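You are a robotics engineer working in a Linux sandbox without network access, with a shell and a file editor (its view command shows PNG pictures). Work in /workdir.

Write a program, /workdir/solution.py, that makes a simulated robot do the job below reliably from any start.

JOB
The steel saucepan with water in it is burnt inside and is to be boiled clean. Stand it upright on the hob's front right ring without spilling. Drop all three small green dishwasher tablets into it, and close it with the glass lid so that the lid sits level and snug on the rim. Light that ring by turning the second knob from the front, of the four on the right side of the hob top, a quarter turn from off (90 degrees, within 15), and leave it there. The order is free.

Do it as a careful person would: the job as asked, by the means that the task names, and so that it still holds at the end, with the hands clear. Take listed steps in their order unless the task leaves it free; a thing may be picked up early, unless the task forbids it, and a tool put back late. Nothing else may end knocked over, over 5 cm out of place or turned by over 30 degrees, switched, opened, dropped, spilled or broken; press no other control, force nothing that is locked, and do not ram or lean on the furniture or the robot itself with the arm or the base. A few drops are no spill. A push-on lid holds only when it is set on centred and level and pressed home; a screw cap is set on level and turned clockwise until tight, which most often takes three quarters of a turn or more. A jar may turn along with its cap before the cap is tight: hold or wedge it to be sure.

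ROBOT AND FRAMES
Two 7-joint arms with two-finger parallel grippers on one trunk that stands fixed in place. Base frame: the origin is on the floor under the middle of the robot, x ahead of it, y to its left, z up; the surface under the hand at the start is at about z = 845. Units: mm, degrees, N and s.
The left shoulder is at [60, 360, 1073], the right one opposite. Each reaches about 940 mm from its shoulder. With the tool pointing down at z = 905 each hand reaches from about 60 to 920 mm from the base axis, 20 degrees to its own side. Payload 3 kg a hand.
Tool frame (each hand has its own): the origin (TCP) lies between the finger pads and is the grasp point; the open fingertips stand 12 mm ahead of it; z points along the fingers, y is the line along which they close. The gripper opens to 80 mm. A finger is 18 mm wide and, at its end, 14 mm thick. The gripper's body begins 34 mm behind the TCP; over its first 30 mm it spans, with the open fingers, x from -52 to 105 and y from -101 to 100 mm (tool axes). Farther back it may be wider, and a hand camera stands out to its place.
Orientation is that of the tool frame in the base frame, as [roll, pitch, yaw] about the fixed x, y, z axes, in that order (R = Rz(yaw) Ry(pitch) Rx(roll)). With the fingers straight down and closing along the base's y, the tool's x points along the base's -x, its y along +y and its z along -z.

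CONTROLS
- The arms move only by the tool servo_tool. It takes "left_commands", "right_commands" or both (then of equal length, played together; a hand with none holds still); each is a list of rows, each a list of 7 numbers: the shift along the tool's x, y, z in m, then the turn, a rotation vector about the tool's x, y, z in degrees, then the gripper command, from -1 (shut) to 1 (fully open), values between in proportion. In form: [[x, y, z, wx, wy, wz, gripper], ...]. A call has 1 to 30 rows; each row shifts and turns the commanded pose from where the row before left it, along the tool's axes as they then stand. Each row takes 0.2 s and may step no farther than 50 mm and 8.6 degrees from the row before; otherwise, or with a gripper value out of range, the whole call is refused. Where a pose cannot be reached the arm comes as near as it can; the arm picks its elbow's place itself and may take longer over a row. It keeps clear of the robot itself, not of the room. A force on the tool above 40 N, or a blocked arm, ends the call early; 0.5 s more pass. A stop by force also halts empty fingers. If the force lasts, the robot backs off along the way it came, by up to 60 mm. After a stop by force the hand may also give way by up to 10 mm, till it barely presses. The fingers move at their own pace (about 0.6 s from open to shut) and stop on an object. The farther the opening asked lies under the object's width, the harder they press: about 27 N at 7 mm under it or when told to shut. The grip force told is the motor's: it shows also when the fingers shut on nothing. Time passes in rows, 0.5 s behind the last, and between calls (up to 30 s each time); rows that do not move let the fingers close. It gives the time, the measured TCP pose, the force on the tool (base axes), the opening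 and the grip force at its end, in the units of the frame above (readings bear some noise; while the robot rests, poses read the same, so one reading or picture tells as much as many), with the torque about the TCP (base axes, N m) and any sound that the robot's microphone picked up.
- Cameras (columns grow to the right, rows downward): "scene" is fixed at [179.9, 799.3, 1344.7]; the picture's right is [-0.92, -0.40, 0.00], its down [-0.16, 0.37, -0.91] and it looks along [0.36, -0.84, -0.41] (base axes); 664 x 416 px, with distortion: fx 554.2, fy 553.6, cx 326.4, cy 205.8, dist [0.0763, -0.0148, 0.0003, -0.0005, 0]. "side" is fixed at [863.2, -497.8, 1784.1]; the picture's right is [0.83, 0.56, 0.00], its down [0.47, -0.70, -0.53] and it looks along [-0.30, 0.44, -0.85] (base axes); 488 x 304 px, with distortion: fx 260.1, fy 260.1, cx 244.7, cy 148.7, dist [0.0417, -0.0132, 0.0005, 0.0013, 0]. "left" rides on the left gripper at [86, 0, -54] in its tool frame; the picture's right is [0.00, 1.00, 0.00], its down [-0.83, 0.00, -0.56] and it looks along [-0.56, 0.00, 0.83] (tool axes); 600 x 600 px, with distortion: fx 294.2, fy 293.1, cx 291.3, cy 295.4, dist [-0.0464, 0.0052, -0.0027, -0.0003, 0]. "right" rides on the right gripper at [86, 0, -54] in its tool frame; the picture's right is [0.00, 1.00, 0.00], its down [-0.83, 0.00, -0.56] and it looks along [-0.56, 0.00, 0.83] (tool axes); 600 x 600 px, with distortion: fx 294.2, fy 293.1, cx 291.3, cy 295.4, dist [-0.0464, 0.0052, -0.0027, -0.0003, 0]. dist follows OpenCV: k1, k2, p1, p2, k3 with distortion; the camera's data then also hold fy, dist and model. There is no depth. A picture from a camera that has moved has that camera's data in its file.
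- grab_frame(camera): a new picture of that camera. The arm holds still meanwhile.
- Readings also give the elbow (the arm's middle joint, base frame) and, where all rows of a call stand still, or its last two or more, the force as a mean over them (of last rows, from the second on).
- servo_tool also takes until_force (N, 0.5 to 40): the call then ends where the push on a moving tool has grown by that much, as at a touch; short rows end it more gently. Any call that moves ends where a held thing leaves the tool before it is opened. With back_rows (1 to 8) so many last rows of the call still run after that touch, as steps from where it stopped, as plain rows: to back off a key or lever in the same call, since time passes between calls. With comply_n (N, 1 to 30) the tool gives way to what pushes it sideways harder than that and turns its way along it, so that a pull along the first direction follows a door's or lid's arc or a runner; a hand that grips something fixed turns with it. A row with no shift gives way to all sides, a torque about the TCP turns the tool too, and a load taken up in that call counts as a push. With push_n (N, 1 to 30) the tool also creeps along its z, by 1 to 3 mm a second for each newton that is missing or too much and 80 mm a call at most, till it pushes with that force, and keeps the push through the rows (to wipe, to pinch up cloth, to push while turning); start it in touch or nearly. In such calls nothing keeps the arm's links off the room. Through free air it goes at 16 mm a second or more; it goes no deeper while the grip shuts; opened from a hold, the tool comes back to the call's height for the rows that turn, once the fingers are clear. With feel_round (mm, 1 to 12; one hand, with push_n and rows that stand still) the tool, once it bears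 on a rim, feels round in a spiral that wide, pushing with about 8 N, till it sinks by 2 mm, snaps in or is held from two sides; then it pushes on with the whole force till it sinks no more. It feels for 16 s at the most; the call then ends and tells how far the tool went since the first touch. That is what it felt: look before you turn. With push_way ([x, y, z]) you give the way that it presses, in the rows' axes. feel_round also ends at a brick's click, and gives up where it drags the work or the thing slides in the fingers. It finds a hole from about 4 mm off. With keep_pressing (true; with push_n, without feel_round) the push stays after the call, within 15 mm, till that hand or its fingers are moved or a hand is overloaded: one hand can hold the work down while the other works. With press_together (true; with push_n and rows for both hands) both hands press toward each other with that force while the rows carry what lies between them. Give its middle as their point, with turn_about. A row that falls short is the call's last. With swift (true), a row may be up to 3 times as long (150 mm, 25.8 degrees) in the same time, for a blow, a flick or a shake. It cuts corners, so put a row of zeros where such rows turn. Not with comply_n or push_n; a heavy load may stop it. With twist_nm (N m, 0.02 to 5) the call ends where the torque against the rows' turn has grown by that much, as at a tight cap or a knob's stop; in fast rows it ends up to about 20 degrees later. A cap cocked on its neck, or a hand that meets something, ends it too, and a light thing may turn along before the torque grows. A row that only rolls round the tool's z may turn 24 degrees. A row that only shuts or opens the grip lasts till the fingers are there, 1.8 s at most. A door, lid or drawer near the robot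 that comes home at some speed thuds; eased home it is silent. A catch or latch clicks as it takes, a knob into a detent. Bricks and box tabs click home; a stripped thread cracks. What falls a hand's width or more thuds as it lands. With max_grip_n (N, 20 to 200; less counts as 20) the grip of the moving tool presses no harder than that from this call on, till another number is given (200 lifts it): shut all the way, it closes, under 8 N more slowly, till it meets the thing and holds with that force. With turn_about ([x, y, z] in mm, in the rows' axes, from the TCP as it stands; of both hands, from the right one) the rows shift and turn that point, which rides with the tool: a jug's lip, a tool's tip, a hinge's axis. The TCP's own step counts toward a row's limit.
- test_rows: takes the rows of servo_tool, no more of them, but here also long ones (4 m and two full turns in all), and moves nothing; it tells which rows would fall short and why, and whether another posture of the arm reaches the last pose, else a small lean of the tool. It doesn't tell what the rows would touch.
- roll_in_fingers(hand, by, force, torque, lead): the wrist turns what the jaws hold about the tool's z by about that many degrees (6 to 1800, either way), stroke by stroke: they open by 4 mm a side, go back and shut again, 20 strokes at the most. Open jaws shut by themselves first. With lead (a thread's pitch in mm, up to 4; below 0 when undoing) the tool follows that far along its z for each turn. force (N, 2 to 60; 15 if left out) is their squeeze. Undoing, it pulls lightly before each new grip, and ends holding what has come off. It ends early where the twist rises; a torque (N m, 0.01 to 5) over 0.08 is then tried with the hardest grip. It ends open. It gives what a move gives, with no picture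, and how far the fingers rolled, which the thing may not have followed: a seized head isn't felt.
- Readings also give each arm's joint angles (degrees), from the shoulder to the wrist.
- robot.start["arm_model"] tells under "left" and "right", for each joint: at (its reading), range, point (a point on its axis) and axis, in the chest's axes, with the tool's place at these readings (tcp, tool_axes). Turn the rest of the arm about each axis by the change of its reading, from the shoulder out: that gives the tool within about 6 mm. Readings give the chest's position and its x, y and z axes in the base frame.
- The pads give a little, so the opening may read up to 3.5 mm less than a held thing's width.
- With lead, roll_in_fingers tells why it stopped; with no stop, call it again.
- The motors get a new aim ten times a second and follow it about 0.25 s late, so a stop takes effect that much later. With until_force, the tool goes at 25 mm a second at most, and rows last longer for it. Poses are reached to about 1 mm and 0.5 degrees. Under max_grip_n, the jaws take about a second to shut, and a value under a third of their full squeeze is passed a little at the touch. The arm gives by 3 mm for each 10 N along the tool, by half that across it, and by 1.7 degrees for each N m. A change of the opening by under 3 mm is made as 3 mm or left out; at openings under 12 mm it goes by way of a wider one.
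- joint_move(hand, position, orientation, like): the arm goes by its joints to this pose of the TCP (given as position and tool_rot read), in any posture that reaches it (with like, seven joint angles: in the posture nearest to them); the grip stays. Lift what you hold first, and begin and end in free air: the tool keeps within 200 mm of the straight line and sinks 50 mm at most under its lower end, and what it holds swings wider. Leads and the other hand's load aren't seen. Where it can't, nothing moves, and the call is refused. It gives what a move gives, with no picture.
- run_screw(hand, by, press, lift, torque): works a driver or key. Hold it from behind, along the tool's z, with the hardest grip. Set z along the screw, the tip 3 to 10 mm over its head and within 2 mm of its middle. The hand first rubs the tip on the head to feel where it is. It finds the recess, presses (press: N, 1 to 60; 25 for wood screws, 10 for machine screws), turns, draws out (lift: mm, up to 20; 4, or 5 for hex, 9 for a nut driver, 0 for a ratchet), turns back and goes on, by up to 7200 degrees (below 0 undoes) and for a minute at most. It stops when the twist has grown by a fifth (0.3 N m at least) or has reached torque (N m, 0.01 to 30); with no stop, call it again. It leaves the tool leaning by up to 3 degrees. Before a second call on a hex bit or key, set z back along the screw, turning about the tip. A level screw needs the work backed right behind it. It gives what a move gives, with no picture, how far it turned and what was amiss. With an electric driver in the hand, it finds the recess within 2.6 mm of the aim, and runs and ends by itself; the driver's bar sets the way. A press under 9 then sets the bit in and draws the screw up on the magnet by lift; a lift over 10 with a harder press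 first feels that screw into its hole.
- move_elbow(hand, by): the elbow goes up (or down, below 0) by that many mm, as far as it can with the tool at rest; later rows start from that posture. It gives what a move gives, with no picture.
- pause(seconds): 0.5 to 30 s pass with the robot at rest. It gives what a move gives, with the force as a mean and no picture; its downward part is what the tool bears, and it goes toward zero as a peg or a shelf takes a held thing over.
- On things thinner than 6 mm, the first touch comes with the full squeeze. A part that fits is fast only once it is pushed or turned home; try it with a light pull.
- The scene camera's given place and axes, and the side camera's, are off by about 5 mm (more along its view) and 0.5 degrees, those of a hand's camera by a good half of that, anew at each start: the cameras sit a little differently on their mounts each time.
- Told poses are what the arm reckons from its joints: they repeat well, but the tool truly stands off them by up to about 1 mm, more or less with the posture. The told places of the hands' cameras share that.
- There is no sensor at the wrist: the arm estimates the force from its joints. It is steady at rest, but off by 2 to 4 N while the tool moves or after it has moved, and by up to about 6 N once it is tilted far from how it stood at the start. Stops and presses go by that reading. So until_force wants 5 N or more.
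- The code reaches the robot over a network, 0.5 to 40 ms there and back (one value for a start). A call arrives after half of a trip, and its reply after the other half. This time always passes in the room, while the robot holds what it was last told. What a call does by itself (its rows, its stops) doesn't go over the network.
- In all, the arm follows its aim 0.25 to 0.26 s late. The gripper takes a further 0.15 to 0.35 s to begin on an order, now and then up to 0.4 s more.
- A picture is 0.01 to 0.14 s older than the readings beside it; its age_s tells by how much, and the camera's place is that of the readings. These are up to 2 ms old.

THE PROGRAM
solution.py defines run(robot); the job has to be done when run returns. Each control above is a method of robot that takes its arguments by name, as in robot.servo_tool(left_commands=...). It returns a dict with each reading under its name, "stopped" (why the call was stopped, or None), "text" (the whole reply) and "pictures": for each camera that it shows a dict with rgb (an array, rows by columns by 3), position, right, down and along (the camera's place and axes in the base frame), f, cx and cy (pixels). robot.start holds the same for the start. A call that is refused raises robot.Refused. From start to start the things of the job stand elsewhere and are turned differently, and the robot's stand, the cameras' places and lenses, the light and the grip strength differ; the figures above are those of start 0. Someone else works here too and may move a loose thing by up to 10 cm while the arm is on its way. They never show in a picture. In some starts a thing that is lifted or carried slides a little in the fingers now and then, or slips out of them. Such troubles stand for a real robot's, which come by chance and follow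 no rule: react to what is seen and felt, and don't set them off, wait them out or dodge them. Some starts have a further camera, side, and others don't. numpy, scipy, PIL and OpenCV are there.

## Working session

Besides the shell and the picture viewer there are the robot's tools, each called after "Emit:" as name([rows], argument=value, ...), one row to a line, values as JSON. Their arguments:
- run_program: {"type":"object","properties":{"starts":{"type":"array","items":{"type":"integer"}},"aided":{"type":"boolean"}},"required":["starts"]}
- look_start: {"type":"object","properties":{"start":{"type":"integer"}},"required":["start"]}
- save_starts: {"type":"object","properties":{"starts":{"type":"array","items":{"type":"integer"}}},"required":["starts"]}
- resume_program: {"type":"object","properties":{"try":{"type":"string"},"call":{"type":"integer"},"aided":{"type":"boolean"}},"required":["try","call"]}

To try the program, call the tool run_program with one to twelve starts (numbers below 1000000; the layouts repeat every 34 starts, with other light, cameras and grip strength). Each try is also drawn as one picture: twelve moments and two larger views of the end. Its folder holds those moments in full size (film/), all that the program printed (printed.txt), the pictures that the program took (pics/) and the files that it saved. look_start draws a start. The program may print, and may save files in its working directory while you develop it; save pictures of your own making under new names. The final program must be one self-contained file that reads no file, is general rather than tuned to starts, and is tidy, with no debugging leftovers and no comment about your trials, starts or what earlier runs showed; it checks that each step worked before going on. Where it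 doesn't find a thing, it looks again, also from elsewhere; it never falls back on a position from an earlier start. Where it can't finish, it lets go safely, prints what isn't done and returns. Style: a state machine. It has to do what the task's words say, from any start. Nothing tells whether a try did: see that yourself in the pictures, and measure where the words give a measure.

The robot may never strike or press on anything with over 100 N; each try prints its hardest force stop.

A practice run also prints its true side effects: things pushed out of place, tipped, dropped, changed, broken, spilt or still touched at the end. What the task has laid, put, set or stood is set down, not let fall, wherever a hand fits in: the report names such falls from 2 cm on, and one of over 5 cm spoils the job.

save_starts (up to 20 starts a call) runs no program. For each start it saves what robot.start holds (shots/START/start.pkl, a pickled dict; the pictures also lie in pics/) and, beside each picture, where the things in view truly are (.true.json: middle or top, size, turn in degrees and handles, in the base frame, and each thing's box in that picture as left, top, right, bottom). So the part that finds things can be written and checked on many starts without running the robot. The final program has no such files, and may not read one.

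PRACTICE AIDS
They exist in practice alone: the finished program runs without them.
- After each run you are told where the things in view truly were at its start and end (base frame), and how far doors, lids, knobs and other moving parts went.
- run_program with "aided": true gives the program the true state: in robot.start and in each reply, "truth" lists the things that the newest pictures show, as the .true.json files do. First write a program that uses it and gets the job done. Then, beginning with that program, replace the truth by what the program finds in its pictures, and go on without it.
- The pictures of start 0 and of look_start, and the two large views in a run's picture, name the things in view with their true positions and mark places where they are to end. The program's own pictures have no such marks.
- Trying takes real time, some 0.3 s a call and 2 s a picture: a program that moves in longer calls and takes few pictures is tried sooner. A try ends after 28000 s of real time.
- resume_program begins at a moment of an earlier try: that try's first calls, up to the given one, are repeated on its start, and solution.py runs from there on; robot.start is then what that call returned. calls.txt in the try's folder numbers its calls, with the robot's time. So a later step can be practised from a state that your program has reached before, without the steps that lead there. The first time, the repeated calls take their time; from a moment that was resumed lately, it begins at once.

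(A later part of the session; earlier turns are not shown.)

View /tmp/ends.png

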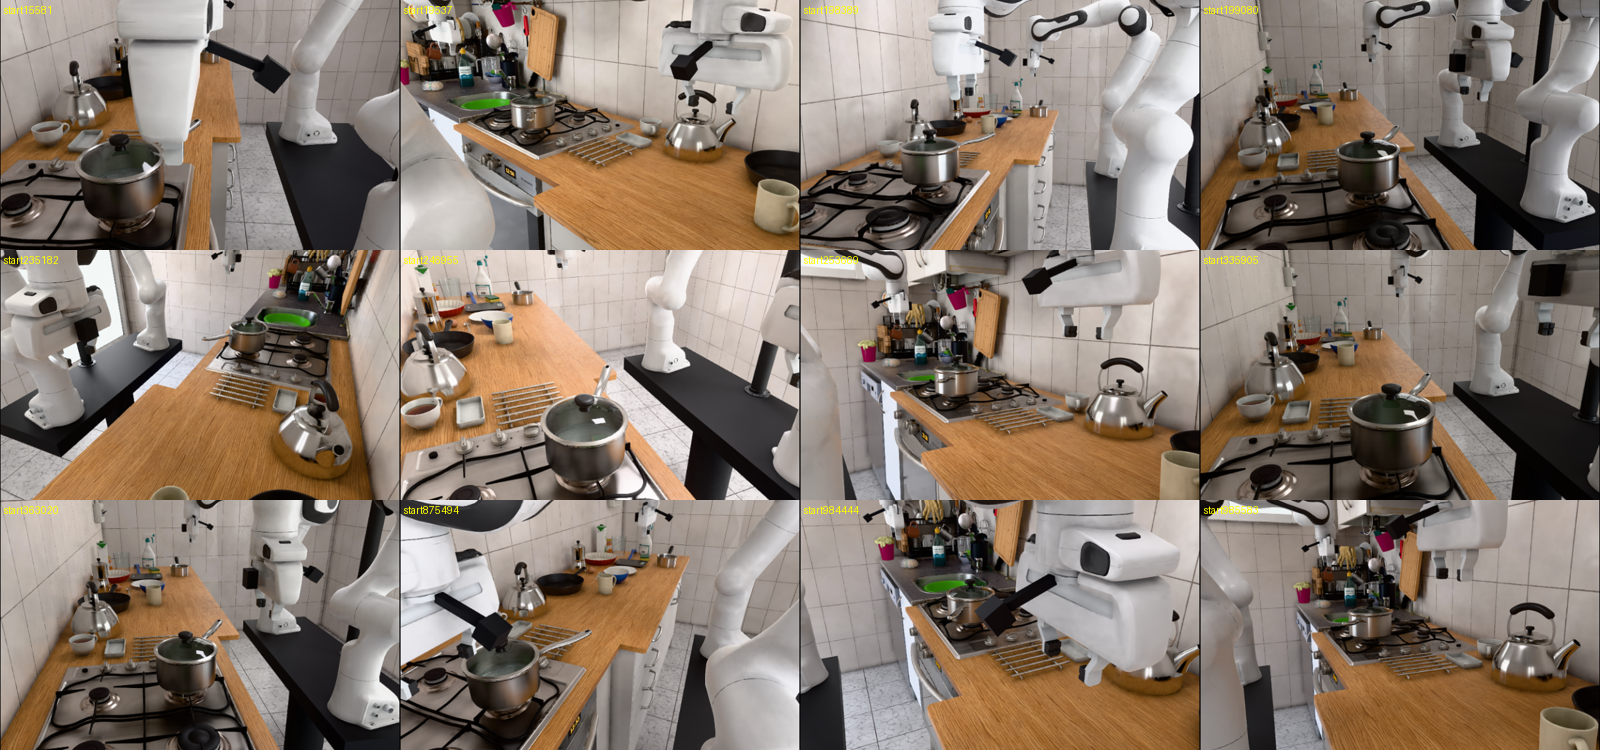

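Emit:
run_program(starts=[614352,768792,710734,241740,215998,783043,232951,440550,346487,37619,416001])

```text
start 614352: the program ran to its end; ended at 320 s after 148 calls; force stops 0; side effects: something was spilt; picture: runs/027_start614352/film.png
truly, at the start (base frame, mm): saucepan middle [545.0, -378.0, 894.0], turned -41.0 degrees; front right ring top [643.0, 247.0, 893.0], turned -90.0 degrees; dishwasher tablet middle [517.0, -28.0, 852.0], turned -17.0 degrees; dishwasher tablet middle [558.0, -151.0, 852.0], turned 54.0 degrees; dishwasher tablet middle [484.0, -168.0, 852.0], turned 78.0 degrees; saucepan lid middle [700.0, -71.0, 894.0], turned -90.0 degrees; front right hob knob middle [724.0, 74.0, 864.0], turned to 0.0 degrees (shut 0.0, open 160.0); medium burner cap middle [643.0, 247.0, 878.0], turned -90.0 degrees; front left hob knob middle [643.0, 74.0, 864.0], turned to 0.0 degrees (shut 0.0, open 160.0); pan support middle [762.0, 248.0, 871.0], turned -90.0 degrees
truly, at the end (base frame, mm): saucepan middle [590.0, 177.0, 942.0], turned -124.0 degrees; front right ring top [643.0, 247.0, 893.0], turned -90.0 degrees; dishwasher tablet middle [653.0, 253.0, 905.0], turned 4.0 degrees; dishwasher tablet middle [694.0, 271.0, 905.0], turned 22.0 degrees; dishwasher tablet middle [666.0, 304.0, 911.0], turned -89.0 degrees; saucepan lid middle [637.0, 245.0, 1009.0], turned -88.0 degrees; front right hob knob middle [724.0, 74.0, 864.0], turned to 88.6 degrees (shut 0.0, open 160.0); large burner cap middle [641.0, 477.0, 878.0], turned -90.0 degrees; mug middle [690.0, -660.0, 892.0], turned -120.0 degrees; pan support middle [762.0, 474.0, 871.0], turned -90.0 degrees
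truly, parts that move: front right hob knob turns from 0 (shut) to 160 (open) degrees: 0 at the start, 0 to 88.6 on the way, 88.6 at the end; front left hob knob turns from 0 (shut) to 160 (open) degrees: 0 at the start, 0 to 0 on the way, 0 at the end; oven temperature dial turns from 0 (shut) to 260 (open) degrees: 0 at the start, 0 to 0 on the way, 0 at the end; oven mode dial turns from 0 (shut) to 200 (open) degrees: 0 at the start, 0 to 0 on the way, 0 at the end; back left hob knob turns from 0 (shut) to 160 (open) degrees: 0 at the start, 0 to 0 on the way, 0 at the end; back right hob knob turns from 0 (shut) to 160 (open) degrees: 0 at the start, 0 to 0 on the way, 0 at the end; top drawer slides from 0 (shut) to 475 (open) mm: 0 at the start, 0 to 0 on the way, 0 at the end; ignition button slides from 0 (shut) to 3 (open) mm: -0 at the start, -0 to -0 on the way, -0 at the end
carry_pan: stopped in row 8 (left hand): the held thing left the tool; the commanded pose is now the measured one
The job is done.

start 768792: the program ran to its end; ended at 286 s after 136 calls; force stops 0; side effects: spilled 4 ml or g; something was spilt; picture: runs/027_start768792/film.png
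truly, at the start (base frame, mm): saucepan middle [630.0, -333.0, 894.0], turned -87.0 degrees; front right ring top [643.0, 297.0, 893.0], turned -90.0 degrees; dishwasher tablet middle [499.0, 53.0, 852.0], turned -120.0 degrees; dishwasher tablet middle [480.0, -242.0, 852.0], turned 156.0 degrees; dishwasher tablet middle [531.0, -6.0, 852.0], turned 68.0 degrees; saucepan lid middle [700.0, -21.0, 894.0], turned -90.0 degrees; front right hob knob middle [724.0, 124.0, 864.0], turned to 0.0 degrees (shut 0.0, open 160.0); medium burner cap middle [643.0, 297.0, 878.0], turned -90.0 degrees; front left hob knob middle [643.0, 124.0, 864.0], turned to 0.0 degrees (shut 0.0, open 160.0); pan support middle [762.0, 298.0, 871.0], turned -90.0 degrees; back left hob knob middle [804.0, 124.0, 864.0], turned to 0.0 degrees (shut 0.0, open 160.0); steel trivet middle [701.0, -21.0, 855.0], turned -90.0 degrees
truly, at the end (base frame, mm): saucepan middle [592.0, 226.0, 942.0], turned -125.0 degrees; front right ring top [643.0, 297.0, 893.0], turned -90.0 degrees; dishwasher tablet middle [650.0, 317.0, 905.0], turned -154.0 degrees; dishwasher tablet middle [658.0, 353.0, 905.0], turned 79.0 degrees; dishwasher tablet middle [684.0, 324.0, 905.0], turned 101.0 degrees; saucepan lid middle [641.0, 294.0, 1009.0], turned -90.0 degrees; front right hob knob middle [724.0, 124.0, 864.0], turned to 90.5 degrees (shut 0.0, open 160.0); large burner cap middle [641.0, 527.0, 878.0], turned -90.0 degrees; mug middle [690.0, -610.0, 892.0], turned -120.0 degrees; oven timer dial middle [469.0, 567.0, 756.0], turned to 0.0 degrees (shut 0.0, open 270.0); medium burner cap middle [643.0, 297.0, 878.0], turned -90.0 degrees; pan support middle [762.0, 524.0, 871.0], turned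 -90.0 degrees; oven mode dial middle [469.0, 403.0, 756.0], turned to 0.0 degrees (shut 0.0, open 200.0)
truly, parts that move: front right hob knob turns from 0 (shut) to 160 (open) degrees: 0 at the start, 0 to 90.5 on the way, 90.5 at the end; front left hob knob turns from 0 (shut) to 160 (open) degrees: 0 at the start, 0 to 0 on the way, 0 at the end; back left hob knob turns from 0 (shut) to 160 (open) degrees: 0 at the start, 0 to 0 on the way, 0 at the end; oven temperature dial turns from 0 (shut) to 260 (open) degrees: 0 at the start, 0 to 0 on the way, 0 at the end; back right hob knob turns from 0 (shut) to 160 (open) degrees: 0 at the start, 0 to 0 on the way, 0 at the end; oven timer dial turns from 0 (shut) to 270 (open) degrees: 0 at the start, 0 to 0 on the way, 0 at the end; oven mode dial turns from 0 (shut) to 200 (open) degrees: 0 at the start, 0 to 0 on the way, 0 at the end; ignition button slides from 0 (shut) to 3 (open) mm: -0 at the start, -0 to -0 on the way, -0 at the end
carry_pan: stopped in row 8 (left hand): the held thing left the tool; the commanded pose is now the measured one
The job is done.

start 710734: the program ran to its end; ended at 235 s after 112 calls; force stops 0; side effects: none; picture: runs/027_start710734/film.png
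truly, at the start (base frame, mm): saucepan middle [504.0, -360.0, 894.0], turned -155.0 degrees; front right ring top [593.0, 297.0, 893.0], turned -90.0 degrees; dishwasher tablet middle [434.0, 222.0, 852.0], turned 97.0 degrees; dishwasher tablet middle [367.0, -144.0, 852.0], turned 9.0 degrees; dishwasher tablet middle [454.0, -45.0, 852.0], turned -137.0 degrees; saucepan lid middle [650.0, -21.0, 894.0], turned -90.0 degrees; front right hob knob middle [674.0, 124.0, 864.0], turned to 0.0 degrees (shut 0.0, open 160.0); medium burner cap middle [593.0, 297.0, 878.0], turned -90.0 degrees; front left hob knob middle [593.0, 124.0, 864.0], turned to 0.0 degrees (shut 0.0, open 160.0); pan support middle [712.0, 298.0, 871.0], turned -90.0 degrees; back left hob knob middle [754.0, 124.0, 864.0], turned to 0.0 degrees (shut 0.0, open 160.0); steel trivet middle [651.0, -21.0, 855.0], turned -90.0 degrees; small burner cap middle [834.0, 301.0, 878.0], turned -90.0 degrees; back right hob knob middle [834.0, 124.0, 864.0], turned to 0.0 degrees (shut 0.0, open 160.0)
truly, at the end (base frame, mm): saucepan middle [542.0, 225.0, 942.0], turned -125.0 degrees; front right ring top [593.0, 297.0, 893.0], turned -90.0 degrees; dishwasher tablet middle [572.0, 269.0, 905.0], turned -33.0 degrees; dishwasher tablet middle [540.0, 318.0, 911.0], turned 87.0 degrees; dishwasher tablet middle [636.0, 292.0, 905.0], turned -119.0 degrees; saucepan lid middle [591.0, 293.0, 1009.0], turned -90.0 degrees; front right hob knob middle [674.0, 124.0, 864.0], turned to 89.7 degrees (shut 0.0, open 160.0); large burner cap middle [591.0, 527.0, 878.0], turned -90.0 degrees; mug middle [640.0, -610.0, 892.0], turned -120.0 degrees; pan support middle [712.0, 524.0, 871.0], turned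 -90.0 degrees; medium burner cap middle [593.0, 297.0, 878.0], turned -90.0 degrees; oven timer dial middle [419.0, 567.0, 756.0], turned to 0.0 degrees (shut 0.0, open 270.0); cereal bowl middle [650.0, -780.0, 879.0], turned -90.0 degrees; oven mode dial middle [419.0, 403.0, 756.0], turned to 0.0 degrees (shut 0.0, open 200.0)
truly, parts that move: front right hob knob turns from 0 (shut) to 160 (open) degrees: 0 at the start, 0 to 89.7 on the way, 89.7 at the end; front left hob knob turns from 0 (shut) to 160 (open) degrees: 0 at the start, 0 to 0 on the way, 0 at the end; back left hob knob turns from 0 (shut) to 160 (open) degrees: 0 at the start, 0 to 0 on the way, 0 at the end; back right hob knob turns from 0 (shut) to 160 (open) degrees: 0 at the start, 0 to 0 on the way, 0 at the end; ignition button slides from 0 (shut) to 3 (open) mm: -0 at the start, -0 to -0 on the way, -0 at the end; oven timer dial turns from 0 (shut) to 270 (open) degrees: 0 at the start, 0 to 0 on the way, 0 at the end; oven mode dial turns from 0 (shut) to 200 (open) degrees: 0 at the start, 0 to 0 on the way, 0 at the end; top drawer slides from 0 (shut) to 475 (open) mm: 0 at the start, 0 to 0 on the way, 0 at the end
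The job is done.

start 241740: the program ran to its end; ended at 307 s after 147 calls; force stops 0; side effects: none; picture: runs/027_start241740/film.png
truly, at the start (base frame, mm): saucepan middle [566.0, -298.0, 894.0], turned -162.0 degrees; front right ring top [643.0, 297.0, 893.0], turned -90.0 degrees; dishwasher tablet middle [526.0, 8.0, 852.0], turned 148.0 degrees; dishwasher tablet middle [484.0, 164.0, 852.0], turned -61.0 degrees; dishwasher tablet middle [478.0, -75.0, 852.0], turned -178.0 degrees; saucepan lid middle [700.0, -21.0, 894.0], turned -90.0 degrees; front right hob knob middle [724.0, 124.0, 864.0], turned to 0.0 degrees (shut 0.0, open 160.0); medium burner cap middle [643.0, 297.0, 878.0], turned -90.0 degrees; front left hob knob middle [643.0, 124.0, 864.0], turned to 0.0 degrees (shut 0.0, open 160.0); pan support middle [762.0, 298.0, 871.0], turned -90.0 degrees; back left hob knob middle [804.0, 124.0, 864.0], turned to 0.0 degrees (shut 0.0, open 160.0); steel trivet middle [701.0, -21.0, 855.0], turned -90.0 degrees; small burner cap middle [884.0, 301.0, 878.0], turned -90.0 degrees; back right hob knob middle [884.0, 124.0, 864.0], turned to 0.0 degrees (shut 0.0, open 160.0); large burner cap middle [641.0, 527.0, 878.0], turned -90.0 degrees; hood visor middle [823.0, 369.0, 1523.0], slid to 0.0 (shut 0.0, open 140.0)
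truly, at the end (base frame, mm): saucepan middle [590.0, 225.0, 942.0], turned -124.0 degrees; front right ring top [643.0, 297.0, 893.0], turned -90.0 degrees; dishwasher tablet middle [669.0, 299.0, 905.0], turned 162.0 degrees; dishwasher tablet middle [608.0, 274.0, 905.0], turned -75.0 degrees; dishwasher tablet middle [620.0, 321.0, 905.0], turned -165.0 degrees; saucepan lid middle [638.0, 294.0, 1009.0], turned -87.0 degrees; front right hob knob middle [724.0, 124.0, 864.0], turned to 89.1 degrees (shut 0.0, open 160.0); large burner cap middle [641.0, 527.0, 878.0], turned -90.0 degrees; mug middle [690.0, -610.0, 892.0], turned -120.0 degrees; oven timer dial middle [469.0, 567.0, 756.0], turned to 0.0 degrees (shut 0.0, open 270.0); medium burner cap middle [643.0, 297.0, 878.0], turned -90.0 degrees; pan support middle [762.0, 525.0, 871.0], turned -90.0 degrees; oven mode dial middle [469.0, 403.0, 756.0], turned to 0.0 degrees (shut 0.0, open 200.0)
truly, parts that move: front right hob knob turns from 0 (shut) to 160 (open) degrees: 0 at the start, 0 to 89.1 on the way, 89.1 at the end; front left hob knob turns from 0 (shut) to 160 (open) degrees: 0 at the start, 0 to 0 on the way, 0 at the end; back left hob knob turns from 0 (shut) to 160 (open) degrees: 0 at the start, 0 to 0 on the way, 0 at the end; back right hob knob turns from 0 (shut) to 160 (open) degrees: 0 at the start, 0 to 0 on the way, 0 at the end; hood visor slides from 0 (shut) to 140 (open) mm: 0 at the start, 0 to 0 on the way, 0 at the end; oven temperature dial turns from 0 (shut) to 260 (open) degrees: 0 at the start, 0 to 0 on the way, 0 at the end; oven timer dial turns from 0 (shut) to 270 (open) degrees: 0 at the start, 0 to 0 on the way, 0 at the end; oven mode dial turns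 from 0 (shut) to 200 (open) degrees: 0 at the start, 0 to 0 on the way, 0 at the end
carry_pan: stopped in row 1 (right hand): the held thing left the tool; the commanded pose is now the measured one
The job is done.

start 215998: the program ran to its end; ended at 250 s after 116 calls; force stops 0; side effects: none; picture: runs/027_start215998/film.png
truly, at the start (base frame, mm): saucepan middle [520.0, -379.0, 894.0], turned -25.0 degrees; front right ring top [593.0, 247.0, 893.0], turned -90.0 degrees; dishwasher tablet middle [421.0, 51.0, 852.0], turned -15.0 degrees; dishwasher tablet middle [423.0, -101.0, 852.0], turned -172.0 degrees; dishwasher tablet middle [519.0, -99.0, 852.0], turned 149.0 degrees; saucepan lid middle [650.0, -71.0, 894.0], turned -90.0 degrees; front right hob knob middle [674.0, 74.0, 864.0], turned to 0.0 degrees (shut 0.0, open 160.0); front left hob knob middle [593.0, 74.0, 864.0], turned to 0.0 degrees (shut 0.0, open 160.0); medium burner cap middle [593.0, 247.0, 878.0], turned -90.0 degrees; steel trivet middle [651.0, -71.0, 855.0], turned -90.0 degrees; back left hob knob middle [754.0, 74.0, 864.0], turned to 0.0 degrees (shut 0.0, open 160.0); pan support middle [712.0, 248.0, 871.0], turned -90.0 degrees; back right hob knob middle [834.0, 74.0, 864.0], turned to 0.0 degrees (shut 0.0, open 160.0)
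truly, at the end (base frame, mm): saucepan middle [540.0, 178.0, 942.0], turned -125.0 degrees; front right ring top [593.0, 247.0, 893.0], turned -90.0 degrees; dishwasher tablet middle [569.0, 224.0, 905.0], turned -115.0 degrees; dishwasher tablet middle [552.0, 291.0, 905.0], turned 15.0 degrees; dishwasher tablet middle [643.0, 250.0, 905.0], turned -7.0 degrees; saucepan lid middle [587.0, 246.0, 1009.0], turned -90.0 degrees; front right hob knob middle [674.0, 74.0, 864.0], turned to 90.2 degrees (shut 0.0, open 160.0); mug middle [640.0, -660.0, 892.0], turned -120.0 degrees; pan support middle [712.0, 475.0, 871.0], turned -90.0 degrees; medium burner cap middle [593.0, 247.0, 878.0], turned -90.0 degrees
truly, parts that move: front right hob knob turns from 0 (shut) to 160 (open) degrees: 0 at the start, 0 to 90.2 on the way, 90.2 at the end; front left hob knob turns from 0 (shut) to 160 (open) degrees: 0 at the start, 0 to 0 on the way, 0 at the end; back left hob knob turns from 0 (shut) to 160 (open) degrees: 0 at the start, 0 to 0 on the way, 0 at the end; back right hob knob turns from 0 (shut) to 160 (open) degrees: 0 at the start, 0 to 0 on the way, 0 at the end; oven temperature dial turns from 0 (shut) to 260 (open) degrees: 0 at the start, 0 to 0 on the way, 0 at the end; second drawer slides from 0 (shut) to 475 (open) mm: 0 at the start, 0 to 0 on the way, 0 at the end; ignition button slides from 0 (shut) to 3 (open) mm: -0 at the start, -0 to -0 on the way, -0 at the end
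The job is done.

start 783043: the program ran to its end; ended at 229 s after 113 calls; force stops 0; side effects: none; picture: runs/027_start783043/film.png
truly, at the start (base frame, mm): saucepan middle [599.0, -243.0, 894.0], turned 179.0 degrees; front right ring top [643.0, 347.0, 893.0], turned -90.0 degrees; dishwasher tablet middle [485.0, 123.0, 852.0], turned 115.0 degrees; dishwasher tablet middle [575.0, -106.0, 852.0], turned -121.0 degrees; dishwasher tablet middle [481.0, -119.0, 852.0], turned -75.0 degrees; saucepan lid middle [700.0, 29.0, 894.0], turned -90.0 degrees; front right hob knob middle [724.0, 174.0, 864.0], turned to 0.0 degrees (shut 0.0, open 160.0); front left hob knob middle [643.0, 174.0, 864.0], turned to 0.0 degrees (shut 0.0, open 160.0); medium burner cap middle [643.0, 347.0, 878.0], turned -90.0 degrees; pan support middle [762.0, 348.0, 871.0], turned -90.0 degrees; steel trivet middle [701.0, 29.0, 855.0], turned -90.0 degrees; back left hob knob middle [804.0, 174.0, 864.0], turned to 0.0 degrees (shut 0.0, open 160.0); kettle lid middle [954.0, -185.0, 982.0], turned 110.0 degrees; oven temperature dial middle [469.0, 386.0, 756.0], turned to 0.0 degrees (shut 0.0, open 260.0); back right hob knob middle [884.0, 174.0, 864.0], turned to 0.0 degrees (shut 0.0, open 160.0); small burner cap middle [884.0, 351.0, 878.0], turned -90.0 degrees
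truly, at the end (base frame, mm): saucepan middle [591.0, 275.0, 942.0], turned -124.0 degrees; front right ring top [643.0, 347.0, 893.0], turned -90.0 degrees; dishwasher tablet middle [612.0, 325.0, 905.0], turned 147.0 degrees; dishwasher tablet middle [638.0, 392.0, 905.0], turned 26.0 degrees; dishwasher tablet middle [688.0, 352.0, 905.0], turned -6.0 degrees; saucepan lid middle [638.0, 343.0, 1009.0], turned -90.0 degrees; front right hob knob middle [724.0, 174.0, 864.0], turned to 89.5 degrees (shut 0.0, open 160.0); large burner cap middle [641.0, 577.0, 878.0], turned -90.0 degrees; mug middle [690.0, -560.0, 892.0], turned -120.0 degrees; medium burner cap middle [643.0, 347.0, 878.0], turned -90.0 degrees; oven mode dial middle [469.0, 453.0, 756.0], turned to 0.0 degrees (shut 0.0, open 200.0); cereal bowl middle [700.0, -730.0, 879.0], turned -90.0 degrees; pan support middle [762.0, 574.0, 871.0], turned -90.0 degrees; oven temperature dial middle [469.0, 386.0, 756.0], turned to 0.0 degrees (shut 0.0, open 260.0)
truly, parts that move: front right hob knob turns from 0 (shut) to 160 (open) degrees: 0 at the start, 0 to 89.5 on the way, 89.5 at the end; front left hob knob turns from 0 (shut) to 160 (open) degrees: 0 at the start, 0 to 0 on the way, 0 at the end; back left hob knob turns from 0 (shut) to 160 (open) degrees: 0 at the start, 0 to 0 on the way, 0 at the end; oven temperature dial turns from 0 (shut) to 260 (open) degrees: 0 at the start, 0 to 0 on the way, 0 at the end; back right hob knob turns from 0 (shut) to 160 (open) degrees: 0 at the start, 0 to 0 on the way, 0 at the end; oven mode dial turns from 0 (shut) to 200 (open) degrees: 0 at the start, 0 to 0 on the way, 0 at the end; top drawer slides from 0 (shut) to 475 (open) mm: 0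 at the start, 0 to 0 on the way, 0 at the end; second drawer slides from 0 (shut) to 475 (open) mm: 0 at the start, 0 to 0 on the way, 0 at the end
The job is done.

start 232951: the program ran to its end; ended at 228 s after 113 calls; force stops 0; side effects: none; picture: runs/027_start232951/film.png
truly, at the start (base frame, mm): saucepan middle [575.0, -249.0, 894.0], turned -180.0 degrees; front right ring top [643.0, 347.0, 893.0], turned -90.0 degrees; dishwasher tablet middle [485.0, 18.0, 852.0], turned -21.0 degrees; dishwasher tablet middle [531.0, -87.0, 852.0], turned -66.0 degrees; dishwasher tablet middle [472.0, -91.0, 852.0], turned -92.0 degrees; saucepan lid middle [700.0, 29.0, 894.0], turned -90.0 degrees; front right hob knob middle [724.0, 174.0, 864.0], turned to 0.0 degrees (shut 0.0, open 160.0); front left hob knob middle [643.0, 174.0, 864.0], turned to 0.0 degrees (shut 0.0, open 160.0); medium burner cap middle [643.0, 347.0, 878.0], turned -90.0 degrees; kettle lid middle [954.0, -184.0, 982.0], turned 110.0 degrees; mug middle [690.0, -560.0, 892.0], turned -120.0 degrees
truly, at the end (base frame, mm): saucepan middle [594.0, 275.0, 942.0], turned -125.0 degrees; front right ring top [643.0, 347.0, 893.0], turned -90.0 degrees; dishwasher tablet middle [625.0, 320.0, 905.0], turned -24.0 degrees; dishwasher tablet middle [642.0, 386.0, 905.0], turned 109.0 degrees; dishwasher tablet middle [689.0, 343.0, 905.0], turned -94.0 degrees; saucepan lid middle [643.0, 344.0, 1009.0], turned -90.0 degrees; front right hob knob middle [724.0, 174.0, 864.0], turned to 88.8 degrees (shut 0.0, open 160.0); large burner cap middle [641.0, 577.0, 878.0], turned -90.0 degrees; mug middle [690.0, -560.0, 892.0], turned -120.0 degrees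; medium burner cap middle [643.0, 347.0, 878.0], turned -90.0 degrees; cereal bowl middle [700.0, -730.0, 879.0], turned -90.0 degrees; pan support middle [762.0, 575.0, 871.0], turned -90.0 degrees
truly, parts that move: front right hob knob turns from 0 (shut) to 160 (open) degrees: 0 at the start, 0 to 88.8 on the way, 88.8 at the end; front left hob knob turns from 0 (shut) to 160 (open) degrees: 0 at the start, 0 to 0 on the way, 0 at the end; back left hob knob turns from 0 (shut) to 160 (open) degrees: 0 at the start, 0 to 0 on the way, 0 at the end; oven temperature dial turns from 0 (shut) to 260 (open) degrees: 0 at the start, 0 to 0 on the way, 0 at the end; back right hob knob turns from 0 (shut) to 160 (open) degrees: 0 at the start, 0 to 0 on the way, 0 at the end; top drawer slides from 0 (shut) to 475 (open) mm: 0 at the start, 0 to 0 on the way, 0 at the end; second drawer slides from 0 (shut) to 475 (open) mm: 0 at the start, 0 to 0 on the way, 0 at the end; ignition button slides from 0 (shut) to 3 (open) mm: -0 at the start, -0 to -0 on the way, -0 at the end
The job is done.

start 440550: the program ran to its end; ended at 259 s after 115 calls; force stops 0; side effects: none; picture: runs/027_start440550/film.png
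truly, at the start (base frame, mm): saucepan middle [525.0, -363.0, 894.0], turned 90.0 degrees; front right ring top [593.0, 247.0, 893.0], turned -90.0 degrees; dishwasher tablet middle [397.0, -222.0, 852.0], turned 143.0 degrees; dishwasher tablet middle [441.0, -32.0, 852.0], turned 86.0 degrees; dishwasher tablet middle [402.0, -340.0, 852.0], turned -11.0 degrees; saucepan lid middle [650.0, -71.0, 894.0], turned -90.0 degrees; front right hob knob middle [674.0, 74.0, 864.0], turned to 0.0 degrees (shut 0.0, open 160.0); front left hob knob middle [593.0, 74.0, 864.0], turned to 0.0 degrees (shut 0.0, open 160.0); steel trivet middle [651.0, -71.0, 855.0], turned -90.0 degrees; back left hob knob middle [754.0, 74.0, 864.0], turned to 0.0 degrees (shut 0.0, open 160.0); medium burner cap middle [593.0, 247.0, 878.0], turned -90.0 degrees; pan support middle [712.0, 248.0, 871.0], turned -90.0 degrees; back right hob knob middle [834.0, 74.0, 864.0], turned to 0.0 degrees (shut 0.0, open 160.0); tablet tub middle [815.0, -90.0, 855.0], turned -90.0 degrees; mug middle [640.0, -660.0, 892.0], turned -120.0 degrees; small burner cap middle [834.0, 251.0, 878.0], turned -90.0 degrees
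truly, at the end (base frame, mm): saucepan middle [539.0, 176.0, 942.0], turned -125.0 degrees; front right ring top [593.0, 247.0, 893.0], turned -90.0 degrees; dishwasher tablet middle [632.0, 254.0, 905.0], turned 169.0 degrees; dishwasher tablet middle [579.0, 231.0, 905.0], turned 119.0 degrees; dishwasher tablet middle [584.0, 306.0, 905.0], turned 103.0 degrees; saucepan lid middle [587.0, 244.0, 1009.0], turned -90.0 degrees; front right hob knob middle [674.0, 74.0, 864.0], turned to 89.3 degrees (shut 0.0, open 160.0); large burner cap middle [591.0, 477.0, 878.0], turned -90.0 degrees; mug middle [640.0, -660.0, 892.0], turned -120.0 degrees; pan support middle [712.0, 474.0, 871.0], turned -90.0 degrees; medium burner cap middle [593.0, 247.0, 878.0], turned -90.0 degrees
truly, parts that move: front right hob knob turns from 0 (shut) to 160 (open) degrees: 0 at the start, 0 to 89.3 on the way, 89.3 at the end; front left hob knob turns from 0 (shut) to 160 (open) degrees: 0 at the start, 0 to 0 on the way, 0 at the end; back left hob knob turns from 0 (shut) to 160 (open) degrees: 0 at the start, 0 to 0 on the way, 0 at the end; back right hob knob turns from 0 (shut) to 160 (open) degrees: 0 at the start, 0 to 0 on the way, 0 at the end; top drawer slides from 0 (shut) to 475 (open) mm: 0 at the start, 0 to 0 on the way, 0 at the end; second drawer slides from 0 (shut) to 475 (open) mm: 0 at the start, 0 to 0 on the way, 0 at the end; third drawer slides from 0 (shut) to 475 (open) mm: 0 at the start, 0 to 0 on the way, 0 at the end; ignition button slides from 0 (shut) to 3 (open) mm: -0 at the start, -0 to -0 on the way, -0 at the end
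The job is done.

start 346487: the program ran to its end; ended at 249 s after 115 calls; force stops 0; side effects: none; picture: runs/027_start346487/film.png
truly, at the start (base frame, mm): saucepan middle [583.0, -344.0, 894.0], turned -1.0 degrees; front right ring top [643.0, 247.0, 893.0], turned -90.0 degrees; dishwasher tablet middle [573.0, -56.0, 852.0], turned 4.0 degrees; dishwasher tablet middle [471.0, -80.0, 852.0], turned 169.0 degrees; dishwasher tablet middle [485.0, 27.0, 852.0], turned 168.0 degrees; saucepan lid middle [700.0, -71.0, 894.0], turned -90.0 degrees; front right hob knob middle [724.0, 74.0, 864.0], turned to 0.0 degrees (shut 0.0, open 160.0); medium burner cap middle [643.0, 247.0, 878.0], turned -90.0 degrees; front left hob knob middle [643.0, 74.0, 864.0], turned to 0.0 degrees (shut 0.0, open 160.0); pan support middle [762.0, 248.0, 871.0], turned -90.0 degrees; large burner cap middle [641.0, 477.0, 878.0], turned -90.0 degrees; back left hob knob middle [804.0, 74.0, 864.0], turned to 0.0 degrees (shut 0.0, open 160.0); oven temperature dial middle [469.0, 286.0, 756.0], turned to 0.0 degrees (shut 0.0, open 260.0); mug middle [690.0, -660.0, 892.0], turned -120.0 degrees; steel trivet middle [701.0, -71.0, 855.0], turned -90.0 degrees; kettle lid middle [954.0, -284.0, 982.0], turned 110.0 degrees
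truly, at the end (base frame, mm): saucepan middle [588.0, 176.0, 942.0], turned -124.0 degrees; front right ring top [643.0, 247.0, 893.0], turned -90.0 degrees; dishwasher tablet middle [675.0, 256.0, 905.0], turned -170.0 degrees; dishwasher tablet middle [622.0, 285.0, 905.0], turned 40.0 degrees; dishwasher tablet middle [608.0, 220.0, 905.0], turned -34.0 degrees; saucepan lid middle [636.0, 243.0, 1009.0], turned -90.0 degrees; front right hob knob middle [724.0, 74.0, 864.0], turned to 90.4 degrees (shut 0.0, open 160.0); large burner cap middle [641.0, 477.0, 878.0], turned -90.0 degrees; mug middle [690.0, -660.0, 892.0], turned -120.0 degrees; oven timer dial middle [469.0, 517.0, 756.0], turned to 0.0 degrees (shut 0.0, open 270.0); pan support middle [762.0, 475.0, 871.0], turned -90.0 degrees
truly, parts that move: front right hob knob turns from 0 (shut) to 160 (open) degrees: 0 at the start, 0 to 90.4 on the way, 90.4 at the end; front left hob knob turns from 0 (shut) to 160 (open) degrees: 0 at the start, 0 to 0 on the way, 0 at the end; back left hob knob turns from 0 (shut) to 160 (open) degrees: 0 at the start, 0 to 0 on the way, 0 at the end; oven temperature dial turns from 0 (shut) to 260 (open) degrees: 0 at the start, 0 to 0 on the way, 0 at the end; oven mode dial turns from 0 (shut) to 200 (open) degrees: 0 at the start, 0 to 0 on the way, 0 at the end; back right hob knob turns from 0 (shut) to 160 (open) degrees: 0 at the start, 0 to 0 on the way, 0 at the end; oven timer dial turns from 0 (shut) to 270 (open) degrees: 0 at the start, 0 to 0 on the way, 0 at the end; ignition button slides from 0 (shut) to 3 (open) mm: -0 at the start, -0 to -0 on the way, -0 at the end
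The job is done.

start 37619: the program ran to its end; ended at 351 s after 159 calls; force stops 0; side effects: none; picture: runs/027_start37619/film.png
truly, at the start (base frame, mm): saucepan middle [532.0, -369.0, 894.0], turned 76.0 degrees; front right ring top [593.0, 247.0, 893.0], turned -90.0 degrees; dishwasher tablet middle [466.0, -94.0, 852.0], turned -63.0 degrees; dishwasher tablet middle [327.0, -204.0, 852.0], turned 42.0 degrees; dishwasher tablet middle [329.0, -284.0, 852.0], turned -17.0 degrees; saucepan lid middle [650.0, -71.0, 894.0], turned -90.0 degrees; front right hob knob middle [674.0, 74.0, 864.0], turned to 0.0 degrees (shut 0.0, open 160.0); front left hob knob middle [593.0, 74.0, 864.0], turned to 0.0 degrees (shut 0.0, open 160.0); medium burner cap middle [593.0, 247.0, 878.0], turned -90.0 degrees; steel trivet middle [651.0, -71.0, 855.0], turned -90.0 degrees; back left hob knob middle [754.0, 74.0, 864.0], turned to 0.0 degrees (shut 0.0, open 160.0); pan support middle [712.0, 248.0, 871.0], turned -90.0 degrees; back right hob knob middle [834.0, 74.0, 864.0], turned to 0.0 degrees (shut 0.0, open 160.0); mug middle [640.0, -660.0, 892.0], turned -120.0 degrees
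truly, at the end (base frame, mm): saucepan middle [543.0, 178.0, 942.0], turned -124.0 degrees; front right ring top [593.0, 247.0, 893.0], turned -90.0 degrees; dishwasher tablet middle [563.0, 249.0, 905.0], turned 132.0 degrees; dishwasher tablet middle [641.0, 252.0, 905.0], turned 106.0 degrees; dishwasher tablet middle [590.0, 303.0, 905.0], turned -119.0 degrees; saucepan lid middle [589.0, 247.0, 1009.0], turned -89.0 degrees; front right hob knob middle [674.0, 74.0, 864.0], turned to 88.7 degrees (shut 0.0, open 160.0); mug middle [640.0, -660.0, 892.0], turned -120.0 degrees; pan support middle [712.0, 475.0, 871.0], turned -90.0 degrees; medium burner cap middle [593.0, 247.0, 878.0], turned -90.0 degrees
truly, parts that move: front right hob knob turns from 0 (shut) to 160 (open) degrees: 0 at the start, 0 to 88.7 on the way, 88.7 at the end; front left hob knob turns from 0 (shut) to 160 (open) degrees: 0 at the start, 0 to 0 on the way, 0 at the end; back left hob knob turns from 0 (shut) to 160 (open) degrees: 0 at the start, 0 to 0 on the way, 0 at the end; back right hob knob turns from 0 (shut) to 160 (open) degrees: 0 at the start, 0 to 0 on the way, 0 at the end; top drawer slides from 0 (shut) to 475 (open) mm: 0 at the start, 0 to 0 on the way, 0 at the end; oven temperature dial turns from 0 (shut) to 260 (open) degrees: 0 at the start, 0 to 0 on the way, 0 at the end; second drawer slides from 0 (shut) to 475 (open) mm: 0 at the start, 0 to 0 on the way, 0 at the end; oven timer dial turns from 0 (shut) to 270 (open) degrees: 0 at the start, 0 to 0 on the way, 0 at the end
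fetch_lid: stopped in row 3 (left hand): the held thing left the tool; the commanded pose is now the measured one
The job is done.

start 416001: the program ran to its end; ended at 210 s after 102 calls; force stops 0; side effects: none; picture: runs/027_start416001/film.png
truly, at the start (base frame, mm): saucepan middle [600.0, -383.0, 894.0], turned -90.0 degrees; front right ring top [593.0, 247.0, 893.0], turned -90.0 degrees; dishwasher tablet middle [427.0, -138.0, 852.0], turned -31.0 degrees; dishwasher tablet middle [447.0, -284.0, 852.0], turned 165.0 degrees; dishwasher tablet middle [384.0, -353.0, 852.0], turned -76.0 degrees; saucepan lid middle [650.0, -71.0, 894.0], turned -90.0 degrees; front right hob knob middle [674.0, 74.0, 864.0], turned to 0.0 degrees (shut 0.0, open 160.0); front left hob knob middle [593.0, 74.0, 864.0], turned to 0.0 degrees (shut 0.0, open 160.0); medium burner cap middle [593.0, 247.0, 878.0], turned -90.0 degrees; steel trivet middle [651.0, -71.0, 855.0], turned -90.0 degrees; mug middle [640.0, -660.0, 892.0], turned -120.0 degrees; pan support middle [712.0, 248.0, 871.0], turned -90.0 degrees; back left hob knob middle [754.0, 74.0, 864.0], turned to 0.0 degrees (shut 0.0, open 160.0); kettle lid middle [904.0, -284.0, 982.0], turned 110.0 degrees
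truly, at the end (base frame, mm): saucepan middle [541.0, 178.0, 942.0], turned -124.0 degrees; front right ring top [593.0, 247.0, 893.0], turned -90.0 degrees; dishwasher tablet middle [567.0, 218.0, 905.0], turned -30.0 degrees; dishwasher tablet middle [572.0, 282.0, 905.0], turned 117.0 degrees; dishwasher tablet middle [621.0, 232.0, 905.0], turned -103.0 degrees; saucepan lid middle [588.0, 247.0, 1009.0], turned -90.0 degrees; front right hob knob middle [674.0, 74.0, 864.0], turned to 90.1 degrees (shut 0.0, open 160.0); large burner cap middle [591.0, 477.0, 878.0], turned -90.0 degrees; mug middle [640.0, -660.0, 892.0], turned -120.0 degrees; pan support middle [712.0, 475.0, 871.0], turned -90.0 degrees; oven timer dial middle [419.0, 517.0, 756.0], turned to 0.0 degrees (shut 0.0, open 270.0); medium burner cap middle [593.0, 247.0, 878.0], turned -90.0 degrees
truly, parts that move: front right hob knob turns from 0 (shut) to 160 (open) degrees: 0 at the start, 0 to 90.1 on the way, 90.1 at the end; front left hob knob turns from 0 (shut) to 160 (open) degrees: 0 at the start, 0 to 0 on the way, 0 at the end; back left hob knob turns from 0 (shut) to 160 (open) degrees: 0 at the start, 0 to 0 on the way, 0 at the end; back right hob knob turns from 0 (shut) to 160 (open) degrees: 0 at the start, 0 to 0 on the way, 0 at the end; oven timer dial turns from 0 (shut) to 270 (open) degrees: 0 at the start, 0 to 0 on the way, 0 at the end; top drawer slides from 0 (shut) to 475 (open) mm: 0 at the start, 0 to 0 on the way, 0 at the end; second drawer slides from 0 (shut) to 475 (open) mm: 0 at the start, 0 to 0 on the way, 0 at the end; ignition button slides from 0 (shut) to 3 (open) mm: -0 at the start, -0 to -0 on the way, -0 at the end
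The job is done.
```

```bash
cd /workdir; md5sum solution.py; wc -l solution.py; ls; ls dev; cat dev/build.sh
```

```text
cd708a64ffb8c0c85e21e410eb950e58  solution.py
1331 solution.py
__pycache__
dev
pics
runs
shots
solution.py
start0
summ.py
build.sh
cal008.pkl
cp.py
dbg.py
dv.py
e1.py
e2.py
e3.py
e4.py
e5.py
e6.py
e7.py
e8.py
e9.py
ed.py
ends.py
f1.py
f2.py
f3.py
kn.py
mc.py
mkfault.py
mkscenes.py
mont.py
mv.py
p1_head.py
p2_view.py
p3_find.py
p4_arms.py
p5_plan.py
p6_job.py
scenes.pkl
st.py
sv.py
sv12.pkl
sv14.pkl
sv19.pkl
sv2.pkl
sv25.pkl
sv9.pkl
t.py
t2.py
vis0.py
xlib.py
#!/bin/bash
cd /workdir/dev
cat p[1-9]_*.py > /workdir/solution.py
[ "$1" = dbg ] && cat dbg.py >> /workdir/solution.py
python3 -m py_compile /workdir/solution.py && wc -l /workdir/solution.py
```

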